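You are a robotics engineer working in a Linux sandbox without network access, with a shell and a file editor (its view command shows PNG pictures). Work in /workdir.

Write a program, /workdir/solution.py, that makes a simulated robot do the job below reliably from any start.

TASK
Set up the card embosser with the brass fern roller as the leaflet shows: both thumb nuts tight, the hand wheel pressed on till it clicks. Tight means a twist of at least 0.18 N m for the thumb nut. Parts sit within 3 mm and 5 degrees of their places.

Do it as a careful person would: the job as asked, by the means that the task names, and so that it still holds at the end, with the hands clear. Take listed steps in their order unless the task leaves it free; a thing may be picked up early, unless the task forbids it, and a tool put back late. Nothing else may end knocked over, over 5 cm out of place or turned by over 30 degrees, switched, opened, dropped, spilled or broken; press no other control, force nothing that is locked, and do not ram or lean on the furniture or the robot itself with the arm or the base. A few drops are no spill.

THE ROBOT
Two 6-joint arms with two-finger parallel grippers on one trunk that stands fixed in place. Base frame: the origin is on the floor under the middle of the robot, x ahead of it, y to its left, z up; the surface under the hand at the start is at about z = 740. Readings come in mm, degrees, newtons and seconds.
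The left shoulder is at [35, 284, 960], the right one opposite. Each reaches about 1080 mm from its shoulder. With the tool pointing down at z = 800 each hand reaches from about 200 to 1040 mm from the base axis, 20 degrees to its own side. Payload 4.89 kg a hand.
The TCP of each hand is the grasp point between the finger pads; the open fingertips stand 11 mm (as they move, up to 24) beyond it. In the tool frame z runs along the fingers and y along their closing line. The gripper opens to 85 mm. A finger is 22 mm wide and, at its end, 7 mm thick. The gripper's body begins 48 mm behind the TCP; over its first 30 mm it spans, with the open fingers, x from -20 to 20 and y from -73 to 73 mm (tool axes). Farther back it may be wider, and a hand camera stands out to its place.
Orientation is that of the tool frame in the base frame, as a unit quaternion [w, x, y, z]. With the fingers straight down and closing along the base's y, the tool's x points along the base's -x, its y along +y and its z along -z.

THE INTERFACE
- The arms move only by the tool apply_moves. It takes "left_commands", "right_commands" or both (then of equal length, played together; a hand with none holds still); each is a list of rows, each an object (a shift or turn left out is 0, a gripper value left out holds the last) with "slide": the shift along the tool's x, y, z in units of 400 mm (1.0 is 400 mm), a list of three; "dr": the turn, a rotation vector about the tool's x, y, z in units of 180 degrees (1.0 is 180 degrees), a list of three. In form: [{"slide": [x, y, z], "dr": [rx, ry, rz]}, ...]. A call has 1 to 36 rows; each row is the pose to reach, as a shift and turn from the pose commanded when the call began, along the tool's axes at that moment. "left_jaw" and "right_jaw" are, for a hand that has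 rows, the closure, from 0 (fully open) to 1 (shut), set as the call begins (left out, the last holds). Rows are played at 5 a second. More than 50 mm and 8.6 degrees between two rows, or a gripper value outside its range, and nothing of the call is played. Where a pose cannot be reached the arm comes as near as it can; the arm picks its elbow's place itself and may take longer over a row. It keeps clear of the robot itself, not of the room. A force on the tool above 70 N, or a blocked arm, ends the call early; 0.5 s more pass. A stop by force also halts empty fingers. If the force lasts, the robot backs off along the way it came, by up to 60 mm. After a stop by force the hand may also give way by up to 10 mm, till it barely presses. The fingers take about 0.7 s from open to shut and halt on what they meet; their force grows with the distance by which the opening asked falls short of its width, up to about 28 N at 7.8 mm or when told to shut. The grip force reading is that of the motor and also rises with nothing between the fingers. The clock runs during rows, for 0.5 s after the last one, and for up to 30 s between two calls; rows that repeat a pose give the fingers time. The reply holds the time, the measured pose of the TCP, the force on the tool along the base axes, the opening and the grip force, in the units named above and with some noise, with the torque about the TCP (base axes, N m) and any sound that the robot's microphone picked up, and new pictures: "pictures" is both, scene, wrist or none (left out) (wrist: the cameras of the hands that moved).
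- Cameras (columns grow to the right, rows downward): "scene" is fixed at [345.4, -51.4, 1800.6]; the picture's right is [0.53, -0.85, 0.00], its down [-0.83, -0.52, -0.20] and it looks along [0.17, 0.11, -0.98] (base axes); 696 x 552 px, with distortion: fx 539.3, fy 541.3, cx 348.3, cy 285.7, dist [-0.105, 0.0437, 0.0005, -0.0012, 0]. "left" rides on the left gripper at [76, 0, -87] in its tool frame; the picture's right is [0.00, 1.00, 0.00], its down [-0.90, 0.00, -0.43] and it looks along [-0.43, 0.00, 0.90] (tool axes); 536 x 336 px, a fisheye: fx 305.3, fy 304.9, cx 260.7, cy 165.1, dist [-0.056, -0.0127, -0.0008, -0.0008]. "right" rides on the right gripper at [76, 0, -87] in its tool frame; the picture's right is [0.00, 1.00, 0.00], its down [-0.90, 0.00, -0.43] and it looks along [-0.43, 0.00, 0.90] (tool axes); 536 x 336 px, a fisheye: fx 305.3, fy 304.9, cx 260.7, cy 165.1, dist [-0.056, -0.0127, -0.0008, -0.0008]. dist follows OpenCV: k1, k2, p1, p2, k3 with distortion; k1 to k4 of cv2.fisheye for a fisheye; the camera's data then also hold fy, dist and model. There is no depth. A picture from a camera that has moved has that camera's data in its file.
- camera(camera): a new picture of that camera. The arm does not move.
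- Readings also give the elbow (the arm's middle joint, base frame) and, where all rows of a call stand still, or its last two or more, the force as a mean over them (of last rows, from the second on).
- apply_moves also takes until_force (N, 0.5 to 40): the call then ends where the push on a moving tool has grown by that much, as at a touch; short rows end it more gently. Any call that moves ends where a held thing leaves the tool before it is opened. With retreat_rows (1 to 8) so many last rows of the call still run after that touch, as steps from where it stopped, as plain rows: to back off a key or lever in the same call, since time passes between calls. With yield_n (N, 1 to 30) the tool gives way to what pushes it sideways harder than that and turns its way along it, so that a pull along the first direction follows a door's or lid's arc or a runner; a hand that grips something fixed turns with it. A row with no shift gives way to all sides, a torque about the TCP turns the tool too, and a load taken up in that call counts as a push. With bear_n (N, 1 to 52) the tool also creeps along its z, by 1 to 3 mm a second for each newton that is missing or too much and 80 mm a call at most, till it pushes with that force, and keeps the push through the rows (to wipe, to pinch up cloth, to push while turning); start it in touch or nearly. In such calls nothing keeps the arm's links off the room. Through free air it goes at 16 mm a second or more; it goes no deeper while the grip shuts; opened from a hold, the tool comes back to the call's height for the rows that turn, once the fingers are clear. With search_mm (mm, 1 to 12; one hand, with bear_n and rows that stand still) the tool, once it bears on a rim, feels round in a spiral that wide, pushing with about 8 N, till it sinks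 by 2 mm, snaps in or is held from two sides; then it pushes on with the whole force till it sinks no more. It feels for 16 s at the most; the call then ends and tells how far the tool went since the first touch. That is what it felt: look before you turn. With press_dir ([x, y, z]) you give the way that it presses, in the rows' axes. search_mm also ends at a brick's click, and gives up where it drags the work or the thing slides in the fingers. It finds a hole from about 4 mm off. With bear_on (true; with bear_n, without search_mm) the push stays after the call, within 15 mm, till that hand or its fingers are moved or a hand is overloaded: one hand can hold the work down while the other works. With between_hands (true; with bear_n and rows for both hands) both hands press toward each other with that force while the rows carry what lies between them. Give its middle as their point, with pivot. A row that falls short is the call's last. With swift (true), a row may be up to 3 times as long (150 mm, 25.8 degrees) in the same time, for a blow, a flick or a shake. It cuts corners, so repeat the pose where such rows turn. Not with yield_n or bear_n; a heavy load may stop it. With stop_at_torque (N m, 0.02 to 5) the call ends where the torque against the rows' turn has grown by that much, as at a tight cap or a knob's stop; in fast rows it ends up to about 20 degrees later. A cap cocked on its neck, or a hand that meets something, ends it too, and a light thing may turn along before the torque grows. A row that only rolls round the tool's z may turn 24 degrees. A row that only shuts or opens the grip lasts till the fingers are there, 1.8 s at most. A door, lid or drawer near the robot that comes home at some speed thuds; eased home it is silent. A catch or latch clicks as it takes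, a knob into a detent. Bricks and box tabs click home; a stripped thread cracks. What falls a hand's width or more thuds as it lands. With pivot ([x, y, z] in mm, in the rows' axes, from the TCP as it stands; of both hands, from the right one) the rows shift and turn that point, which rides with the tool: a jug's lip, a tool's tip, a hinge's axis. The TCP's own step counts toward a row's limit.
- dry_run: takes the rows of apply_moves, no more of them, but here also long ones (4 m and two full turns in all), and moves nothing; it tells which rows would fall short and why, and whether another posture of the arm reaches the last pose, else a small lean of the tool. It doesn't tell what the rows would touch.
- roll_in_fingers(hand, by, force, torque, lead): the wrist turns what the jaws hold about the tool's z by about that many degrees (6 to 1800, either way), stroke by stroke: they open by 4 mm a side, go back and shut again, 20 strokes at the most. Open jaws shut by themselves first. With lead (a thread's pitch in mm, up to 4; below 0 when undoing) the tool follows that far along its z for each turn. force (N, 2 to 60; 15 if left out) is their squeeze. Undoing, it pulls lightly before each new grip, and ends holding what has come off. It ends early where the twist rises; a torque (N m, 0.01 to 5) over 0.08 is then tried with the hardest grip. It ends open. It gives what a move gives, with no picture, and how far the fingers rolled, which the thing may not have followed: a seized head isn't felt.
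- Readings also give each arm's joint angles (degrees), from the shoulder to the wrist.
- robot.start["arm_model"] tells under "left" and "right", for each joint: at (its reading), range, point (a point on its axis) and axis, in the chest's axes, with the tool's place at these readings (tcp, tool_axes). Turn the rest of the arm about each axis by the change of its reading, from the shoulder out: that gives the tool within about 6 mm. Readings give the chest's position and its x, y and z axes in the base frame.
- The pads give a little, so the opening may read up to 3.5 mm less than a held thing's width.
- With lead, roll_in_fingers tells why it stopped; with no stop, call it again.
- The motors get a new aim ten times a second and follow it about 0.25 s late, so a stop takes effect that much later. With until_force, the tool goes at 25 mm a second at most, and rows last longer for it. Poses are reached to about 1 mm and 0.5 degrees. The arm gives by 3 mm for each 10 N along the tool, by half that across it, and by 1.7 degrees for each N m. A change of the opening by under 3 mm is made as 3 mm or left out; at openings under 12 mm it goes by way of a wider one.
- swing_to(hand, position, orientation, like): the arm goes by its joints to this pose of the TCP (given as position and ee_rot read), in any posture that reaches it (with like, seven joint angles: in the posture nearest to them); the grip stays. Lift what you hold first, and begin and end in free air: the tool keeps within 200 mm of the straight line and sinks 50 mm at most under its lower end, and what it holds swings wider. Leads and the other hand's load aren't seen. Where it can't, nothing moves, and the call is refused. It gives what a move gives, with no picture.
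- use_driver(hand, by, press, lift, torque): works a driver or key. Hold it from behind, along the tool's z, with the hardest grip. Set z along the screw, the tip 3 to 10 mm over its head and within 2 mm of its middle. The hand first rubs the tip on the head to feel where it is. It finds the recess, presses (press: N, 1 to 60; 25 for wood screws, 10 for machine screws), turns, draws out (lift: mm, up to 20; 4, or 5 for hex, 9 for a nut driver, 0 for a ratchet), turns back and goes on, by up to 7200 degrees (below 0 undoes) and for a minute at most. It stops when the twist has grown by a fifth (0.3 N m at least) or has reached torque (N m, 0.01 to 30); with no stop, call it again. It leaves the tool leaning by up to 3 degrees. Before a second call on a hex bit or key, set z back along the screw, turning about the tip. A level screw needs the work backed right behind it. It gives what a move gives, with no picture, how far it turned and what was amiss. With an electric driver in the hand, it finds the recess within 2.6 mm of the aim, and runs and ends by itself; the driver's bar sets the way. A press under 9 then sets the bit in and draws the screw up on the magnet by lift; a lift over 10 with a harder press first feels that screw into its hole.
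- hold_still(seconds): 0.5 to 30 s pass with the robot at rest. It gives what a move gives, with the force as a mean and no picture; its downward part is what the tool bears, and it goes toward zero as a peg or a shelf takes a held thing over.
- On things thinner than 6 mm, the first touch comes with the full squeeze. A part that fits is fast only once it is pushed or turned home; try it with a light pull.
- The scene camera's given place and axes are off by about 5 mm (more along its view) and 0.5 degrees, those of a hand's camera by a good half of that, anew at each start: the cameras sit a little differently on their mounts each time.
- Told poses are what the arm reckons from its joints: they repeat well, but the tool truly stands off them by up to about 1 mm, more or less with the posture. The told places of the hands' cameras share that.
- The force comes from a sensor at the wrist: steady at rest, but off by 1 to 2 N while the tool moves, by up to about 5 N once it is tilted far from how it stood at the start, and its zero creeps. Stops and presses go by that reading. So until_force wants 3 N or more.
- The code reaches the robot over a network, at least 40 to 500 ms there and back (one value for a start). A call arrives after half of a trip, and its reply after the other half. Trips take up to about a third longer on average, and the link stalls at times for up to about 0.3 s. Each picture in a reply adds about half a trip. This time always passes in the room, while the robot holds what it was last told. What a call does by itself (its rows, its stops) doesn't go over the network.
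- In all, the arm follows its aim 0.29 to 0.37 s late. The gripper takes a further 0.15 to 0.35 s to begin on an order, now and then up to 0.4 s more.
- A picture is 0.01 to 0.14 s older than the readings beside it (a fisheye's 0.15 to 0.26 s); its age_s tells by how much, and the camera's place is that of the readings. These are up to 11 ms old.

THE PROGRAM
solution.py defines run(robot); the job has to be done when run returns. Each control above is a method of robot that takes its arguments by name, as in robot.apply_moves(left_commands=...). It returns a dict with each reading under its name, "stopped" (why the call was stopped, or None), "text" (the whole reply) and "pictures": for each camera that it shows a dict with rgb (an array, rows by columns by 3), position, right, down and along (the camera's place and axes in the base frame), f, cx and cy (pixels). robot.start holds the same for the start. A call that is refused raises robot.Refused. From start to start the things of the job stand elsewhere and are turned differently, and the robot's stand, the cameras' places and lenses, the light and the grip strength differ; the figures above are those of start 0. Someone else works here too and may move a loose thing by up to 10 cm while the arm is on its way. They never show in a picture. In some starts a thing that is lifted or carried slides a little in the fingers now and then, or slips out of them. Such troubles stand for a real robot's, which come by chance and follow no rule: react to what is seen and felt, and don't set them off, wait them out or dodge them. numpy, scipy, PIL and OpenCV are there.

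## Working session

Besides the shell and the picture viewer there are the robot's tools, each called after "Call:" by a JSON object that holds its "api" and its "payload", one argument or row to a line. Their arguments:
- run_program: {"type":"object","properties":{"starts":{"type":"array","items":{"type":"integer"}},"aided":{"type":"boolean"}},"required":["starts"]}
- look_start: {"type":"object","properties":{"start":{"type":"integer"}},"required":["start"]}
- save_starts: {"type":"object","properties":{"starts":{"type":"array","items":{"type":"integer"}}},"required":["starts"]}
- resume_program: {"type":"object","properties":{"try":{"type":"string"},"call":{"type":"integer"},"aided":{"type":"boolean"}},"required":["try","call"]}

Start 0 reads:
clock: 0.0
left_position: [523.8, 198.6, 1076.5]
left_ee_rot: [0.0, 0.0, 1.0, 0.0]
left_force: [0.0, 0.0, 0.0]
left_ft_torque: [0.0, 0.0, 0.0]
left_gripper_width: 85.2
left_grasp_force: 0.0
left_joint angles: [10.4, 1.3, 0.0, 98.5, 99.8, 90.0, 10.4]
left_elbow: [67.8, 411.0, 1384.9]
right_position: [517.9, -213.6, 1115.1]
right_ee_rot: [0.0, 0.0, 1.0, 0.0]
right_force: [0.0, 0.0, 0.0]
right_ft_torque: [0.0, 0.0, 0.0]
right_gripper_width: 85.2
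right_grasp_force: 0.1
right_joint angles: [8.8, -0.9, 0.0, 95.0, 94.1, 90.0, 8.8]
right_elbow: [52.0, -414.0, 1384.9]
chest position: [-0.1, 0.0, 959.8]
chest axes: [[1.0, 0.0, 0.0], [0.0, 1.0, 0.0], [0.0, 0.0, 1.0]]
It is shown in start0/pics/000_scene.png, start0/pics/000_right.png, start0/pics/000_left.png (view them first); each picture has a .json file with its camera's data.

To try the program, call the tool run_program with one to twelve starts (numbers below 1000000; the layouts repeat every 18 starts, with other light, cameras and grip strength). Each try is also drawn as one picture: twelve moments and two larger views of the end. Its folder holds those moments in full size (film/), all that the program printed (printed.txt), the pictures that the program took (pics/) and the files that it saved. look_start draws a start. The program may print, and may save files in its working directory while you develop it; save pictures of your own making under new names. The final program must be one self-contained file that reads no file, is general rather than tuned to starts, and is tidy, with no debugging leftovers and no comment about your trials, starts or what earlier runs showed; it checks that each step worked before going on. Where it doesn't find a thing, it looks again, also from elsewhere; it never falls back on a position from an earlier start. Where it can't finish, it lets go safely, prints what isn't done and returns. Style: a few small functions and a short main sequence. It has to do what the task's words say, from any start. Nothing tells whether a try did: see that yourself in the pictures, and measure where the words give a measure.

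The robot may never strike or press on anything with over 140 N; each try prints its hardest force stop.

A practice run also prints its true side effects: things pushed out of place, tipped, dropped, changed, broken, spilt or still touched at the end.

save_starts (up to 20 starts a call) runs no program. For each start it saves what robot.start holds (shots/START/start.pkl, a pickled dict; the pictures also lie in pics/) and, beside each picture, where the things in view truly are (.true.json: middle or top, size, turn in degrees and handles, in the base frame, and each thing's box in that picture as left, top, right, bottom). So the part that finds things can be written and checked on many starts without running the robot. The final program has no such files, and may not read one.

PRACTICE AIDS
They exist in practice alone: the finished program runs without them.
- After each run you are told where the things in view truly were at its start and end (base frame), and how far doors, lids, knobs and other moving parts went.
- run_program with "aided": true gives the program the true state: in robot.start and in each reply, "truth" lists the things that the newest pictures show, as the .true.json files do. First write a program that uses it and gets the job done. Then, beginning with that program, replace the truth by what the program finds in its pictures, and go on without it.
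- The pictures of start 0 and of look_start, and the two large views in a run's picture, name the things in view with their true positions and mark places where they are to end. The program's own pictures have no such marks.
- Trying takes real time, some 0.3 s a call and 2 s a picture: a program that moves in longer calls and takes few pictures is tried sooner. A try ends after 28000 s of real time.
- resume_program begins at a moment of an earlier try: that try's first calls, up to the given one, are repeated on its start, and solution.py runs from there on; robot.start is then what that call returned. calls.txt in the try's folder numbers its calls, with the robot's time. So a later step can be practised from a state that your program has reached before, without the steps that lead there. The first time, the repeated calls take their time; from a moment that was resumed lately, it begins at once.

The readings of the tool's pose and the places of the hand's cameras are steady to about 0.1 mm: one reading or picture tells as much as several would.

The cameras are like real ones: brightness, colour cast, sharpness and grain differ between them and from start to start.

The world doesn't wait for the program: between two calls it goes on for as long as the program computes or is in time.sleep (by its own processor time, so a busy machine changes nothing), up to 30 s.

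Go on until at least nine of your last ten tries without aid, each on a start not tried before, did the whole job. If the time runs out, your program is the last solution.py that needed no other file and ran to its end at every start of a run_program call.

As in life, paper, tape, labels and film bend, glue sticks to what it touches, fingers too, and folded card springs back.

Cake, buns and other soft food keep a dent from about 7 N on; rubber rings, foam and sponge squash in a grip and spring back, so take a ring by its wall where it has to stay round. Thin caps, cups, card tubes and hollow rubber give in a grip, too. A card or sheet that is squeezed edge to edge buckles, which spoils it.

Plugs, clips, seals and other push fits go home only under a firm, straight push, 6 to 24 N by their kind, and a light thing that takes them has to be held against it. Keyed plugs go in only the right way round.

```bash
cd /workdir; ls -laR . | head -50; cat start0/pics/*.json; nproc; free -g; python3 -c "import cv2, scipy, numpy; print(cv2.__version__, scipy.__version__, numpy.__version__)"
```

```text
.:
total 16
drwxr-xr-x  4 agent agent 4096 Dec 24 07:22 .
drwxr-xr-x 22 root  root  4096 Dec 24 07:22 ..
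drwxr-xr-x  2 agent agent 4096 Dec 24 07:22 pics
drwxr-xr-x  3 agent agent 4096 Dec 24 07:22 start0

./pics:
total 8
drwxr-xr-x 2 agent agent 4096 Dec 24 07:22 .
drwxr-xr-x 4 agent agent 4096 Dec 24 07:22 ..

./start0:
total 12
drwxr-xr-x 3 agent agent 4096 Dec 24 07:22 .
drwxr-xr-x 4 agent agent 4096 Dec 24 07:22 ..
drwxr-xr-x 2 agent agent 4096 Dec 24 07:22 pics

./start0/pics:
total 1088
drwxr-xr-x 2 agent agent   4096 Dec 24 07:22 .
drwxr-xr-x 3 agent agent   4096 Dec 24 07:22 ..
-rw-r--r-- 1 agent agent    266 Jan  1  1970 000_left.json
-rw-r--r-- 1 agent agent 268925 Jan  1  1970 000_left.png
-rw-r--r-- 1 agent agent    273 Jan  1  1970 000_right.json
-rw-r--r-- 1 agent agent 268103 Jan  1  1970 000_right.png
-rw-r--r-- 1 agent agent    271 Jan  1  1970 000_scene.json
-rw-r--r-- 1 agent agent 550674 Jan  1  1970 000_scene.png
{"position": [446.6, 199.5, 1163.3], "right": [-0.0004, 1.0, 0.0009], "down": [0.9028, 0.0, 0.4301], "along": [0.4301, 0.001, -0.9028], "f": 305.3, "cx": 260.7, "cy": 165.1, "fy": 304.9, "dist": [-0.056, -0.0127, -0.0008, -0.0008], "model": "fisheye", "age_s": 0.18}{"position": [442.2, -213.4, 1202.8], "right": [-0.0006, 1.0, 0.0016], "down": [0.9031, -0.0001, 0.4294], "along": [0.4294, 0.0017, -0.9031], "f": 305.3, "cx": 260.7, "cy": 165.1, "fy": 304.9, "dist": [-0.056, -0.0127, -0.0008, -0.0008], "model": "fisheye", "age_s": 0.206}{"position": [345.4, -51.4, 1800.6], "right": [0.529, -0.8486, 0.0], "down": [-0.8317, -0.5184, -0.1989], "along": [0.1688, 0.1052, -0.98], "f": 539.3, "cx": 348.3, "cy": 285.7, "fy": 541.3, "dist": [-0.105, 0.0437, 0.0005, -0.0012, 0], "model": "radial", "age_s": 0.018}2
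               total        used        free      shared  buff/cache   available
Mem:               3           0           3           0           0           3
Swap:              0           0           0
4.12.0 1.16.1 2.3.5
```

View /workdir/start0/pics/000_scene.png

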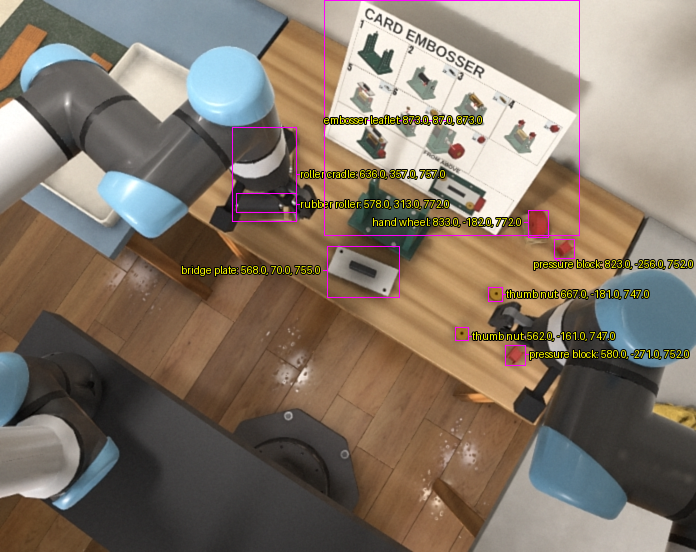

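View /workdir/start0/pics/000_left.png

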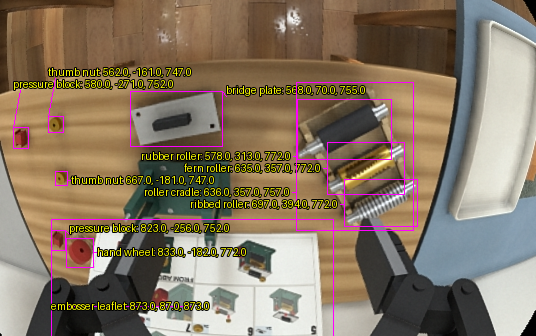

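View /workdir/start0/pics/000_right.png

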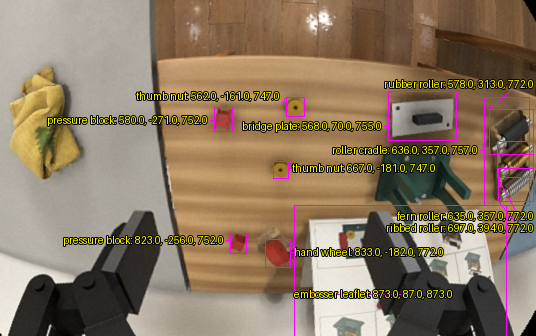

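Call:
{"api": "save_starts", "payload": {
  "starts": [0,1,2,3,4,5,6,7,8,9,10,11,12,13,14,15,16,17]
}}

```text
shots/0: start.pkl, pics/000_scene.true.json, pics/000_right.true.json, pics/000_left.true.json
shots/1: start.pkl, pics/000_scene.true.json, pics/000_right.true.json, pics/000_left.true.json
shots/2: start.pkl, pics/000_scene.true.json, pics/000_right.true.json, pics/000_left.true.json
shots/3: start.pkl, pics/000_scene.true.json, pics/000_right.true.json, pics/000_left.true.json
shots/4: start.pkl, pics/000_scene.true.json, pics/000_right.true.json, pics/000_left.true.json
shots/5: start.pkl, pics/000_scene.true.json, pics/000_right.true.json, pics/000_left.true.json
shots/6: start.pkl, pics/000_scene.true.json, pics/000_right.true.json, pics/000_left.true.json
shots/7: start.pkl, pics/000_scene.true.json, pics/000_right.true.json, pics/000_left.true.json
shots/8: start.pkl, pics/000_scene.true.json, pics/000_right.true.json, pics/000_left.true.json
shots/9: start.pkl, pics/000_scene.true.json, pics/000_right.true.json, pics/000_left.true.json
shots/10: start.pkl, pics/000_scene.true.json, pics/000_right.true.json, pics/000_left.true.json
shots/11: start.pkl, pics/000_scene.true.json, pics/000_right.true.json, pics/000_left.true.json
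shots/12: start.pkl, pics/000_scene.true.json, pics/000_right.true.json, pics/000_left.true.json
shots/13: start.pkl, pics/000_scene.true.json, pics/000_right.true.json, pics/000_left.true.json
shots/14: start.pkl, pics/000_scene.true.json, pics/000_right.true.json, pics/000_left.true.json
shots/15: start.pkl, pics/000_scene.true.json, pics/000_right.true.json, pics/000_left.true.json
shots/16: start.pkl, pics/000_scene.true.json, pics/000_right.true.json, pics/000_left.true.json
shots/17: start.pkl, pics/000_scene.true.json, pics/000_right.true.json, pics/000_left.true.json
```

Call:
{"api": "look_start", "payload": {
  "start": 1
}}

```text
clock: 0.0
left_position: [528.5, 188.0, 1121.8]
left_ee_rot: [0.0, 0.0, 1.0, 0.0]
left_force: [0.0, 0.0, 0.0]
left_ft_torque: [0.0, 0.0, 0.0]
left_gripper_width: 85.3
left_grasp_force: 0.0
left_joint angles: [11.5, 1.8, 0.0, 91.2, 93.1, 90.0, 11.5]
left_elbow: [72.0, 409.8, 1385.0]
right_position: [639.8, -283.6, 1036.6]
right_ee_rot: [0.0, -0.001, 1.0, -0.001]
right_force: [0.0, 0.0, 0.0]
right_ft_torque: [0.0, 0.0, 0.0]
right_gripper_width: 85.3
right_grasp_force: 0.0
right_joint angles: [0.3, 13.6, 0.0, 90.4, 104.0, 90.1, 0.2]
right_elbow: [160.1, -413.1, 1372.9]
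chest position: [-0.2, -0.1, 960.0]
chest axes: [[1.0, 0.0, 0.0], [0.0, 1.0, 0.0], [0.0, 0.0, 1.0]]
pictures: runs/002_start1/pics/000_scene.png, runs/002_start1/pics/000_right.png, runs/002_start1/pics/000_left.png
```

```bash
cd /workdir; ls; cat shots/0/pics/000_scene.true.json; echo; cat shots/0/pics/000_left.true.json; echo; python3 -c "
import pickle
s=pickle.load(open('shots/0/start.pkl','rb'))
for k,v in s.items():
    if k=='pictures':
        for c,p in v.items(): print(c,{a:(b if a!='rgb' else b.shape) for a,b in p.items()})
    else: print(k,v)
"
```

```text
pics
runs
shots
start0
{"time_s": 0.0, "things": [{"name": "rubber roller", "centre": [578.0, 313.0, 772.0], "size": [36.0, 36.0, 143.0], "yaw": 31.0, "tilt": 90, "foot_top_z": [753.0, 791.0], "box": [236, 193, 296, 212]}, {"name": "fern roller", "centre": [635.0, 357.0, 772.0], "size": [36.0, 36.0, 126.0], "yaw": 31.0, "tilt": 90, "foot_top_z": [753.0, 791.0]}, {"name": "pressure block", "centre": [580.0, -271.0, 752.0], "size": [21.0, 30.0, 24.0], "yaw": -101.0, "tilt": 0, "foot_top_z": [740.0, 764.0], "box": [505, 345, 525, 365]}, {"name": "pressure block", "centre": [823.0, -256.0, 752.0], "size": [21.0, 30.0, 24.0], "yaw": 67.0, "tilt": 0, "foot_top_z": [740.0, 764.0], "box": [554, 239, 574, 258]}, {"name": "bridge plate", "centre": [568.0, 70.0, 755.0], "size": [132.0, 58.0, 30.0], "yaw": 99.0, "tilt": 0, "foot_top_z": [740.0, 770.0], "box": [327, 246, 399, 297]}, {"name": "thumb nut", "centre": [667.0, -181.0, 747.0], "size": [26.0, 26.0, 15.0], "yaw": 134.0, "tilt": 0, "foot_top_z": [740.0, 755.0], "box": [488, 287, 502, 301]}, {"name": "thumb nut", "centre": [562.0, -161.0, 747.0], "size": [26.0, 26.0, 15.0], "yaw": 81.0, "tilt": 0, "foot_top_z": [740.0, 755.0], "box": [455, 327, 468, 340]}, {"name":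 "hand wheel", "centre": [833.0, -182.0, 772.0], "size": [52.0, 52.0, 22.0], "yaw": -142.0, "tilt": 90, "foot_top_z": [744.0, 800.0], "box": [528, 210, 548, 237]}, {"name": "roller cradle", "centre": [636.0, 357.0, 757.0], "size": [128.0, 204.0, 34.0], "yaw": -59.0, "tilt": 0, "foot_top_z": [740.0, 774.0], "box": [232, 127, 296, 221]}, {"name": "ribbed roller", "centre": [697.0, 394.0, 772.0], "size": [36.0, 36.0, 126.0], "yaw": 31.0, "tilt": 90, "foot_top_z": [753.0, 791.0]}, {"name": "embosser leaflet", "centre": [873.0, 87.0, 873.0], "size": [420.0, 193.0, 265.0], "yaw": -90.0, "tilt": 0, "foot_top_z": [740.0, 1005.0], "box": [324, 0, 579, 235]}]}
{"time_s": 0.0, "things": [{"name": "rubber roller", "centre": [578.0, 313.0, 772.0], "size": [36.0, 36.0, 143.0], "yaw": 31.0, "tilt": 90, "foot_top_z": [753.0, 791.0], "box": [297, 99, 391, 159]}, {"name": "fern roller", "centre": [635.0, 357.0, 772.0], "size": [36.0, 36.0, 126.0], "yaw": 31.0, "tilt": 90, "foot_top_z": [753.0, 791.0], "box": [327, 142, 404, 194]}, {"name": "pressure block", "centre": [580.0, -271.0, 752.0], "size": [21.0, 30.0, 24.0], "yaw": -101.0, "tilt": 0, "foot_top_z": [740.0, 764.0], "box": [13, 127, 28, 148]}, {"name": "pressure block", "centre": [823.0, -256.0, 752.0], "size": [21.0, 30.0, 24.0], "yaw": 67.0, "tilt": 0, "foot_top_z": [740.0, 764.0], "box": [51, 230, 65, 250]}, {"name": "bridge plate", "centre": [568.0, 70.0, 755.0], "size": [132.0, 58.0, 30.0], "yaw": 99.0, "tilt": 0, "foot_top_z": [740.0, 770.0], "box": [130, 91, 222, 146]}, {"name": "thumb nut", "centre": [667.0, -181.0, 747.0], "size": [26.0, 26.0, 15.0], "yaw": 134.0, "tilt": 0, "foot_top_z": [740.0, 755.0], "box": [55, 171, 67, 185]}, {"name": "thumb nut", "centre": [562.0, -161.0, 747.0], "size": [26.0, 26.0, 15.0], "yaw": 81.0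, "tilt": 0, "foot_top_z": [740.0, 755.0], "box": [48, 116, 63, 132]}, {"name": "hand wheel", "centre": [833.0, -182.0, 772.0], "size": [52.0, 52.0, 22.0], "yaw": -142.0, "tilt": 90, "foot_top_z": [744.0, 800.0], "box": [66, 238, 93, 267]}, {"name": "roller cradle", "centre": [636.0, 357.0, 757.0], "size": [128.0, 204.0, 34.0], "yaw": -59.0, "tilt": 0, "foot_top_z": [740.0, 774.0], "box": [296, 82, 413, 230]}, {"name": "ribbed roller", "centre": [697.0, 394.0, 772.0], "size": [36.0, 36.0, 126.0], "yaw": 31.0, "tilt": 90, "foot_top_z": [753.0, 791.0], "box": [344, 179, 417, 226]}, {"name": "embosser leaflet", "centre": [873.0, 87.0, 873.0], "size": [420.0, 193.0, 265.0], "yaw": -90.0, "tilt": 0, "foot_top_z": [740.0, 1005.0], "box": [51, 219, 333, 397]}]}
stopped None
text clock: 0.0
left_position: [523.8, 198.6, 1076.5]
left_ee_rot: [0.0, 0.0, 1.0, 0.0]
left_force: [0.0, 0.0, 0.0]
left_ft_torque: [0.0, 0.0, 0.0]
left_gripper_width: 85.2
left_grasp_force: 0.0
left_joint angles: [10.4, 1.3, 0.0, 98.5, 99.8, 90.0, 10.4]
left_elbow: [67.8, 411.0, 1384.9]
right_position: [517.9, -213.6, 1115.1]
right_ee_rot: [0.0, 0.0, 1.0, 0.0]
right_force: [0.0, 0.0, 0.0]
right_ft_torque: [0.0, 0.0, 0.0]
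right_gripper_width: 85.2
right_grasp_force: 0.1
right_joint angles: [8.8, -0.9, 0.0, 95.0, 94.1, 90.0, 8.8]
right_elbow: [52.0, -414.0, 1384.9]
chest position: [-0.1, 0.0, 959.8]
chest axes: [[1.0, 0.0, 0.0], [0.0, 1.0, 0.0], [0.0, 0.0, 1.0]]
clock 0.0
left_position [523.8, 198.6, 1076.5]
left_ee_rot [0.0, 0.0, 1.0, 0.0]
left_force [0.0, 0.0, 0.0]
left_ft_torque [0.0, 0.0, 0.0]
left_gripper_width 85.2
left_grasp_force 0.0
left_joint angles [10.4, 1.3, 0.0, 98.5, 99.8, 90.0, 10.4]
left_elbow [67.8, 411.0, 1384.9]
right_position [517.9, -213.6, 1115.1]
right_ee_rot [0.0, 0.0, 1.0, 0.0]
right_force [0.0, 0.0, 0.0]
right_ft_torque [0.0, 0.0, 0.0]
right_gripper_width 85.2
right_grasp_force 0.1
right_joint angles [8.8, -0.9, 0.0, 95.0, 94.1, 90.0, 8.8]
right_elbow [52.0, -414.0, 1384.9]
chest position [-0.1, 0.0, 959.8]
chest axes [[1.0, 0.0, 0.0], [0.0, 1.0, 0.0], [0.0, 0.0, 1.0]]
scene {'position': array([ 345.4,  -51.4, 1800.6]), 'right': array([ 0.529 , -0.8486,  0.    ]), 'down': array([-0.8317, -0.5184, -0.1989]), 'along': array([ 0.1688,  0.1052, -0.98  ]), 'f': 539.3, 'cx': 348.3, 'cy': 285.7, 'fy': 541.3, 'dist': array([-0.105 ,  0.0437,  0.0005, -0.0012,  0.    ]), 'model': 'radial', 'age_s': 0.018, 'rgb': (552, 696, 3)}
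right {'position': array([ 442.2, -213.4, 1202.8]), 'right': array([-6.0e-04,  1.0e+00,  1.6e-03]), 'down': array([ 9.031e-01, -1.000e-04,  4.294e-01]), 'along': array([ 0.4294,  0.0017, -0.9031]), 'f': 305.3, 'cx': 260.7, 'cy': 165.1, 'fy': 304.9, 'dist': array([-0.056 , -0.0127, -0.0008, -0.0008]), 'model': 'fisheye', 'age_s': 0.206, 'rgb': (336, 536, 3)}
left {'position': array([ 446.6,  199.5, 1163.3]), 'right': array([-4.e-04,  1.e+00,  9.e-04]), 'down': array([0.9028, 0.    , 0.4301]), 'along': array([ 0.4301,  0.001 , -0.9028]), 'f': 305.3, 'cx': 260.7, 'cy': 165.1, 'fy': 304.9, 'dist': array([-0.056 , -0.0127, -0.0008, -0.0008]), 'model': 'fisheye', 'age_s': 0.18, 'rgb': (336, 536, 3)}
arm_model {'left': {'at': [10.37, 1.32, 0.0, 98.47, 99.82, 90.0, 10.36], 'range': [[-170.0, 170.0], [-95.0, 112.0], [0.0, 0.0], [2.0, 164.0], [-66.0, 273.0], [-170.0, 170.0], [-175.0, 175.0]], 'point': [[60.0, 420.0, 0.0], [35.2, 284.3, 0.0], [35.2, 284.3, 0.0], [68.3, 411.4, 424.9], [448.3, 341.8, 358.3], [425.5, 216.9, 358.3], [523.9, 198.9, 258.3]], 'axis': [[0.0, 0.0, -1.0], [0.18, 0.9837, 0.0], [0.0, 0.0, 0.0], [0.18, 0.9837, 0.0], [-0.18, -0.9837, 0.0], [0.9837, -0.18, 0.0007], [-0.0007, 0.0001, 1.0]], 'slides': [False, False, False, False, False, False, False], 'tcp': [524.0, 198.9, 116.3], 'tool_axes': [[-1.0, 0.0001, -0.0007], [0.0001, 1.0, -0.0001], [0.0007, -0.0001, -1.0]]}, 'right': {'at': [8.79, -0.93, 0.0, 94.98, 94.07, 89.95, 8.79], 'range': [[-170.0, 170.0], [-95.0, 112.0], [0.0, 0.0], [2.0, 164.0], [-66.0, 273.0], [-170.0, 170.0], [-175.0, 175.0]], 'point': [[60.0, -420.0, 0.0], [38.9, -283.6, 0.0], [38.9, -283.6, 0.0], [52.1, -414.1, 424.9], [438.6, -354.4, 397.3], [419.1, -228.9, 397.3], [518.0, -213.5, 297.3]], 'axis': [[0.0, 0.0, 1.0], [-0.1529, 0.9882, 0.0], [0.0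, 0.0, 0.0], [-0.1529, 0.9882, 0.0], [0.1529, -0.9882, 0.0], [-0.9882, -0.1529, -0.0003], [0.0001, 0.0009, -1.0]], 'slides': [False, False, False, False, False, False, False], 'tcp': [518.0, -213.4, 155.2], 'tool_axes': [[-1.0, 0.0, -0.0001], [0.0, 1.0, 0.0009], [0.0001, 0.0009, -1.0]]}}
```

View /workdir/runs/002_start1/pics/000_scene.png

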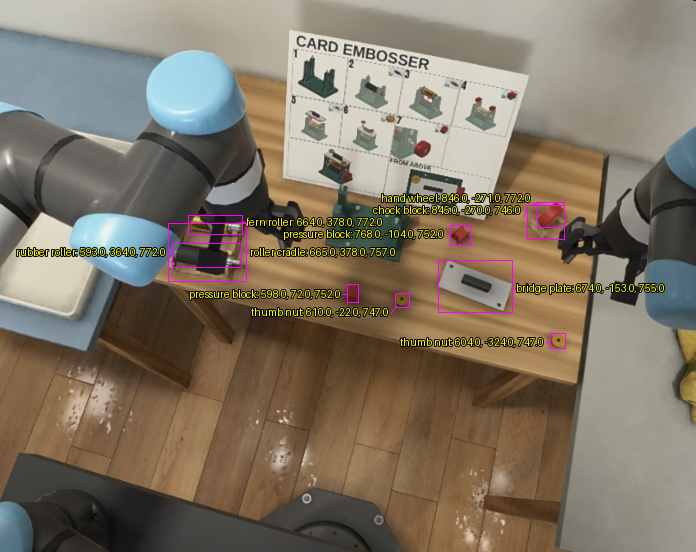

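```bash
cd /workdir; cat > show_truth.py <<'E'
import json,glob
for s in range(18):
    T={}
    seen=set()
    print('--- start',s)
    for c in ['scene','left','right']:
        d=json.load(open(f'shots/{s}/pics/000_{c}.true.json'))
        for t in d['things']:
            k=(t['name'],tuple(t['centre']))
            if k in seen: continue
            seen.add(k)
            print('  ',t['name'],t['centre'],t['size'],t['yaw'],t['tilt'],{a:b for a,b in t.items() if a not in('name','centre','size','yaw','tilt','box','foot_top_z')} or '')
E
python3 show_truth.py
python3 - <<'E'
import pickle,cv2,numpy as np
for g in range(3):
    ims=[pickle.load(open(f'/workdir/shots/{s}/start.pkl','rb'))['pictures']['scene']['rgb'] for s in range(g*6,g*6+6)]
    print([i.shape for i in ims])
    ims=[cv2.resize(i,(696,552)) for i in ims]
    m=np.vstack([np.hstack(ims[:3]),np.hstack(ims[3:])])
    cv2.imwrite(f'/workdir/pics/scenes{g}.png',m[:,:,::-1])
E
```

```text
--- start 0
   rubber roller [578.0, 313.0, 772.0] [36.0, 36.0, 143.0] 31.0 90 
   fern roller [635.0, 357.0, 772.0] [36.0, 36.0, 126.0] 31.0 90 
   pressure block [580.0, -271.0, 752.0] [21.0, 30.0, 24.0] -101.0 0 
   pressure block [823.0, -256.0, 752.0] [21.0, 30.0, 24.0] 67.0 0 
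   bridge plate [568.0, 70.0, 755.0] [132.0, 58.0, 30.0] 99.0 0 
   thumb nut [667.0, -181.0, 747.0] [26.0, 26.0, 15.0] 134.0 0 
   thumb nut [562.0, -161.0, 747.0] [26.0, 26.0, 15.0] 81.0 0 
   hand wheel [833.0, -182.0, 772.0] [52.0, 52.0, 22.0] -142.0 90 
   roller cradle [636.0, 357.0, 757.0] [128.0, 204.0, 34.0] -59.0 0 
   ribbed roller [697.0, 394.0, 772.0] [36.0, 36.0, 126.0] 31.0 90 
   embosser leaflet [873.0, 87.0, 873.0] [420.0, 193.0, 265.0] -90.0 0 
--- start 1
   rubber roller [593.0, 364.0, 772.0] [36.0, 36.0, 143.0] 5.0 90 
   fern roller [664.0, 378.0, 772.0] [36.0, 36.0, 126.0] 5.0 90 
   pressure block [598.0, 72.0, 752.0] [21.0, 30.0, 24.0] -75.0 0 
   pressure block [768.0, -104.0, 752.0] [21.0, 30.0, 24.0] 53.0 0 
   bridge plate [674.0, -153.0, 755.0] [132.0, 58.0, 30.0] 82.0 0 
   thumb nut [610.0, -22.0, 747.0] [26.0, 26.0, 15.0] 121.0 0 
   thumb nut [604.0, -324.0, 747.0] [26.0, 26.0, 15.0] -116.0 0 
   hand wheel [846.0, -271.0, 772.0] [52.0, 52.0, 22.0] 141.0 90 
   chock block [845.0, -270.0, 746.0] [44.0, 64.0, 12.0] -129.0 0 
   roller cradle [665.0, 378.0, 757.0] [128.0, 204.0, 34.0] -85.0 0 
--- start 2
   rubber roller [687.0, 367.0, 772.0] [36.0, 36.0, 143.0] 6.0 90 
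   fern roller [758.0, 383.0, 772.0] [36.0, 36.0, 126.0] 6.0 90 
   pressure block [684.0, 10.0, 752.0] [21.0, 30.0, 24.0] -73.0 0 
   pressure block [697.0, -180.0, 752.0] [21.0, 30.0, 24.0] -99.0 0 
   bridge plate [746.0, -367.0, 755.0] [132.0, 58.0, 30.0] -169.0 0 
   thumb nut [835.0, -263.0, 747.0] [26.0, 26.0, 15.0] -141.0 0 
   thumb nut [816.0, -42.0, 747.0] [26.0, 26.0, 15.0] -48.0 0 
   hand wheel [964.0, -249.0, 772.0] [52.0, 52.0, 22.0] -169.0 90 
--- start 3
   rubber roller [690.0, 469.0, 772.0] [36.0, 36.0, 143.0] 2.0 90 
   fern roller [761.0, 480.0, 772.0] [36.0, 36.0, 126.0] 2.0 90 
   pressure block [1030.0, -129.0, 752.0] [21.0, 30.0, 24.0] 71.0 0 
   pressure block [853.0, -165.0, 752.0] [21.0, 30.0, 24.0] 0.0 0 
   bridge plate [738.0, -35.0, 755.0] [132.0, 58.0, 30.0] 27.0 0 
   thumb nut [1054.0, -214.0, 747.0] [26.0, 26.0, 15.0] -124.0 0 
   thumb nut [714.0, 135.0, 747.0] [26.0, 26.0, 15.0] -175.0 0 
   hand wheel [919.0, -242.0, 772.0] [52.0, 52.0, 22.0] -152.0 90 
   roller cradle [762.0, 480.0, 757.0] [128.0, 204.0, 34.0] -88.0 0 
   ribbed roller [833.0, 483.0, 772.0] [36.0, 36.0, 126.0] 2.0 90 
--- start 4
   rubber roller [678.0, 262.0, 772.0] [36.0, 36.0, 143.0] -23.0 90 
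   fern roller [748.0, 243.0, 772.0] [36.0, 36.0, 126.0] -23.0 90 
   pressure block [713.0, -301.0, 752.0] [21.0, 30.0, 24.0] -124.0 0 
   pressure block [688.0, -107.0, 752.0] [21.0, 30.0, 24.0] 60.0 0 
   bridge plate [858.0, -359.0, 755.0] [132.0, 58.0, 30.0] 64.0 0 
   thumb nut [627.0, -79.0, 747.0] [26.0, 26.0, 15.0] 111.0 0 
   thumb nut [1015.0, -283.0, 747.0] [26.0, 26.0, 15.0] -95.0 0 
   hand wheel [963.0, -350.0, 772.0] [52.0, 52.0, 22.0] -175.0 90 
   roller cradle [748.0, 242.0, 757.0] [128.0, 204.0, 34.0] -113.0 0 
   ribbed roller [814.0, 215.0, 772.0] [36.0, 36.0, 126.0] -23.0 90 
   chock block [962.0, -350.0, 746.0] [44.0, 64.0, 12.0] -84.0 0 
[(552, 696, 3), (552, 696, 3), (552, 696, 3), (552, 696, 3), (552, 696, 3), (552, 696, 3)]
[(552, 696, 3), (552, 696, 3), (552, 696, 3), (552, 696, 3), (552, 696, 3), (552, 696, 3)]
[(552, 696, 3), (552, 696, 3), (552, 696, 3), (552, 696, 3), (552, 696, 3), (552, 696, 3)]Traceback (most recent call last):
  File "/workdir/show_truth.py", line 12, in <module>
    print('  ',t['name'],t['centre'],t['size'],t['yaw'],t['tilt'],{a:b for a,b in t.items() if a not in('name','centre','size','yaw','tilt','box','foot_top_z')} or '')
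                                     ~^^^^^^^^
KeyError: 'size'
```

View /workdir/pics/scenes0.png

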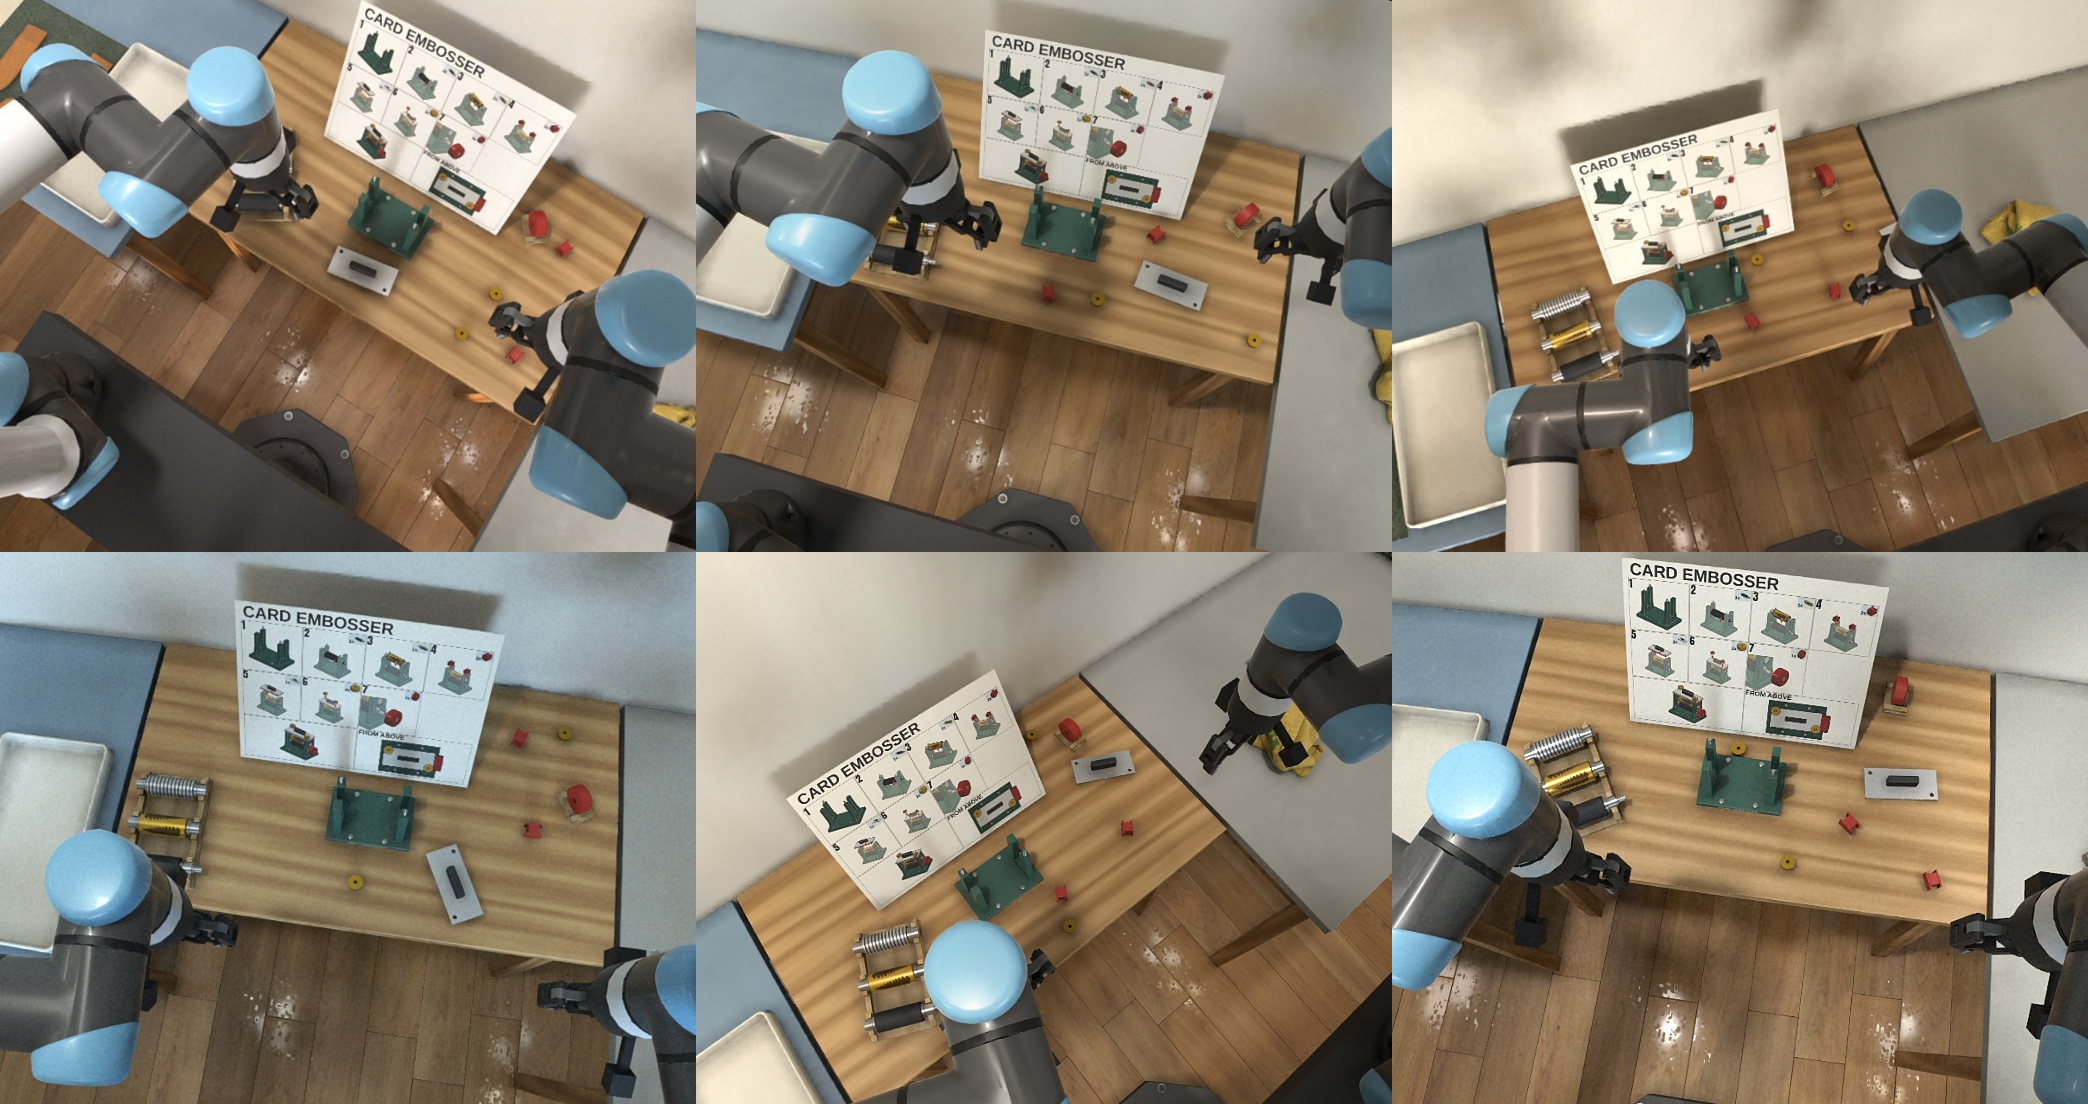

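```bash
cd /workdir; cat > show_truth.py <<'E'
import json,glob
for s in range(4,18):
    seen=set()
    print('--- start',s)
    out=[]
    for c in ['scene','left','right']:
        d=json.load(open(f'shots/{s}/pics/000_{c}.true.json'))
        for t in d['things']:
            k=(t['name'],tuple(t.get('centre',[])))
            if k in seen: continue
            seen.add(k)
            if 'size' not in t: out.append(str(t)); continue
            out.append(f"{t['name']} {[int(v) for v in t['centre']]} {t['yaw']:.0f}")
    print('; '.join(out))
E
python3 show_truth.py
```

```text
--- start 4
rubber roller [678, 262, 772] -23; fern roller [748, 243, 772] -23; pressure block [713, -301, 752] -124; pressure block [688, -107, 752] 60; bridge plate [858, -359, 755] 64; thumb nut [627, -79, 747] 111; thumb nut [1015, -283, 747] -95; hand wheel [963, -350, 772] -175; roller cradle [748, 242, 757] -113; ribbed roller [814, 215, 772] -23; chock block [962, -350, 746] -84; {'name': 'yellow t-shirt', 'centre': [683.0, -746.0, 762.0], 'corners': [[736.0, -649.0, 750.0], [562.0, -703.0, 745.0], [618.0, -837.0, 755.0], [753.0, -811.0, 756.0]], 'top_z': 805.0, 'own_corners': [[664.0, -798.0, 743.0], [682.0, -739.0, 742.0], [750.0, -767.0, 741.0], [571.0, -696.0, 741.0]], 'lies_open': 0.22, 'neck': [691.0, -689.0, 742.0], 'box': [555, 149, 628, 226]}
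--- start 5
rubber roller [735, 183, 772] 30; fern roller [793, 226, 772] 30; pressure block [703, -423, 752] 111; pressure block [784, -272, 752] 140; bridge plate [875, -359, 755] -83; thumb nut [900, -59, 747] -7; thumb nut [700, -173, 747] -54; hand wheel [1052, -341, 772] 176; roller cradle [794, 227, 757] -60
--- start 6
rubber roller [766, 432, 772] 5; fern roller [837, 447, 772] 5; pressure block [799, -269, 752] 29; pressure block [1052, -126, 752] -174; bridge plate [734, -66, 755] -129; thumb nut [775, 213, 747] 82; thumb nut [866, -208, 747] -52; hand wheel [900, -116, 772] 167
--- start 7
rubber roller [546, 323, 772] -7; fern roller [619, 322, 772] -7; pressure block [617, -410, 752] -92; pressure block [709, -179, 752] 44; bridge plate [893, -405, 755] -174; thumb nut [781, -370, 747] -39; thumb nut [661, -277, 747] -147; hand wheel [939, -231, 772] 178
--- start 8
rubber roller [733, 333, 772] -2; fern roller [805, 340, 772] -2; pressure block [682, -117, 752] -172; pressure block [764, -328, 752] 9; bridge plate [771, -218, 755] -98; thumb nut [955, -424, 747] -139; thumb nut [871, -368, 747] -11; hand wheel [1029, -285, 772] -168
--- start 9
rubber roller [546, 207, 772] -14; fern roller [618, 198, 772] -14; pressure block [642, -442, 752] -116; pressure block [581, -18, 752] 178; bridge plate [665, -346, 755] -153; thumb nut [836, -331, 747] -29; thumb nut [557, -91, 747] 104; hand wheel [913, -370, 772] -156; ribbed roller [687, 180, 772] -14; roller cradle [618, 197, 757] -104; embosser leaflet [852, 9, 873] -92
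--- start 10
rubber roller [704, 424, 772] -1; fern roller [776, 432, 772] -1; pressure block [572, 323, 752] 75; pressure block [535, -280, 752] 120; bridge plate [678, -150, 755] -128; thumb nut [834, -227, 747] 59; thumb nut [584, 136, 747] -106; hand wheel [844, -131, 772] -176
--- start 11
rubber roller [706, 290, 772] 4; fern roller [777, 303, 772] 4; pressure block [796, 120, 752] 165; pressure block [854, -399, 752] 78; bridge plate [691, -299, 755] 70; thumb nut [797, -172, 747] 2; thumb nut [806, -330, 747] -115; hand wheel [917, -294, 772] -151; roller cradle [778, 303, 757] -86; ribbed roller [849, 308, 772] 4; gift tray [705, 570, 760] -90
--- start 12
rubber roller [701, 349, 772] 8; fern roller [771, 367, 772] 8; pressure block [578, -48, 752] 129; pressure block [728, -197, 752] -151; bridge plate [690, -338, 755] 93; thumb nut [558, 60, 747] 134; thumb nut [653, -211, 747] 137; hand wheel [860, -238, 772] 170
--- start 13
rubber roller [625, 225, 772] 27; fern roller [685, 266, 772] 27; pressure block [828, -195, 752] -158; pressure block [731, -312, 752] 11; bridge plate [680, -206, 755] -107; thumb nut [978, -260, 747] -16; thumb nut [640, -58, 747] -131; hand wheel [906, -215, 772] 152; ribbed roller [749, 299, 772] 27; roller cradle [686, 266, 757] -63; embosser leaflet [922, 60, 873] -90
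--- start 14
rubber roller [682, 323, 772] 2; fern roller [754, 335, 772] 2; pressure block [889, -417, 752] -40; pressure block [641, 86, 752] 53; bridge plate [710, -368, 755] -11; thumb nut [750, -157, 747] 27; thumb nut [612, -5, 747] 157; hand wheel [871, -303, 772] 176; roller cradle [755, 335, 757] -88
--- start 15
rubber roller [695, 338, 772] 10; fern roller [765, 359, 772] 10; pressure block [759, 192, 752] -84; pressure block [1008, -287, 752] -30; bridge plate [785, -80, 755] -58; thumb nut [735, -251, 747] 29; thumb nut [891, -208, 747] -23; hand wheel [1027, -221, 772] 164; roller cradle [765, 360, 757] -80; ribbed roller [835, 372, 772] 10
--- start 16
rubber roller [777, 378, 772] -5; fern roller [850, 380, 772] -5; pressure block [739, -259, 752] -80; pressure block [817, -168, 752] 112; bridge plate [903, -310, 755] 92; thumb nut [783, -372, 747] 60; thumb nut [711, -40, 747] -44; hand wheel [1024, -285, 772] -148
--- start 17
rubber roller [694, 435, 772] -1; fern roller [766, 443, 772] -1; pressure block [530, 89, 752] -39; pressure block [659, 193, 752] -148; bridge plate [593, -179, 755] 75; thumb nut [714, -279, 747] -111; thumb nut [776, -264, 747] 80; hand wheel [771, -209, 772] -180
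```

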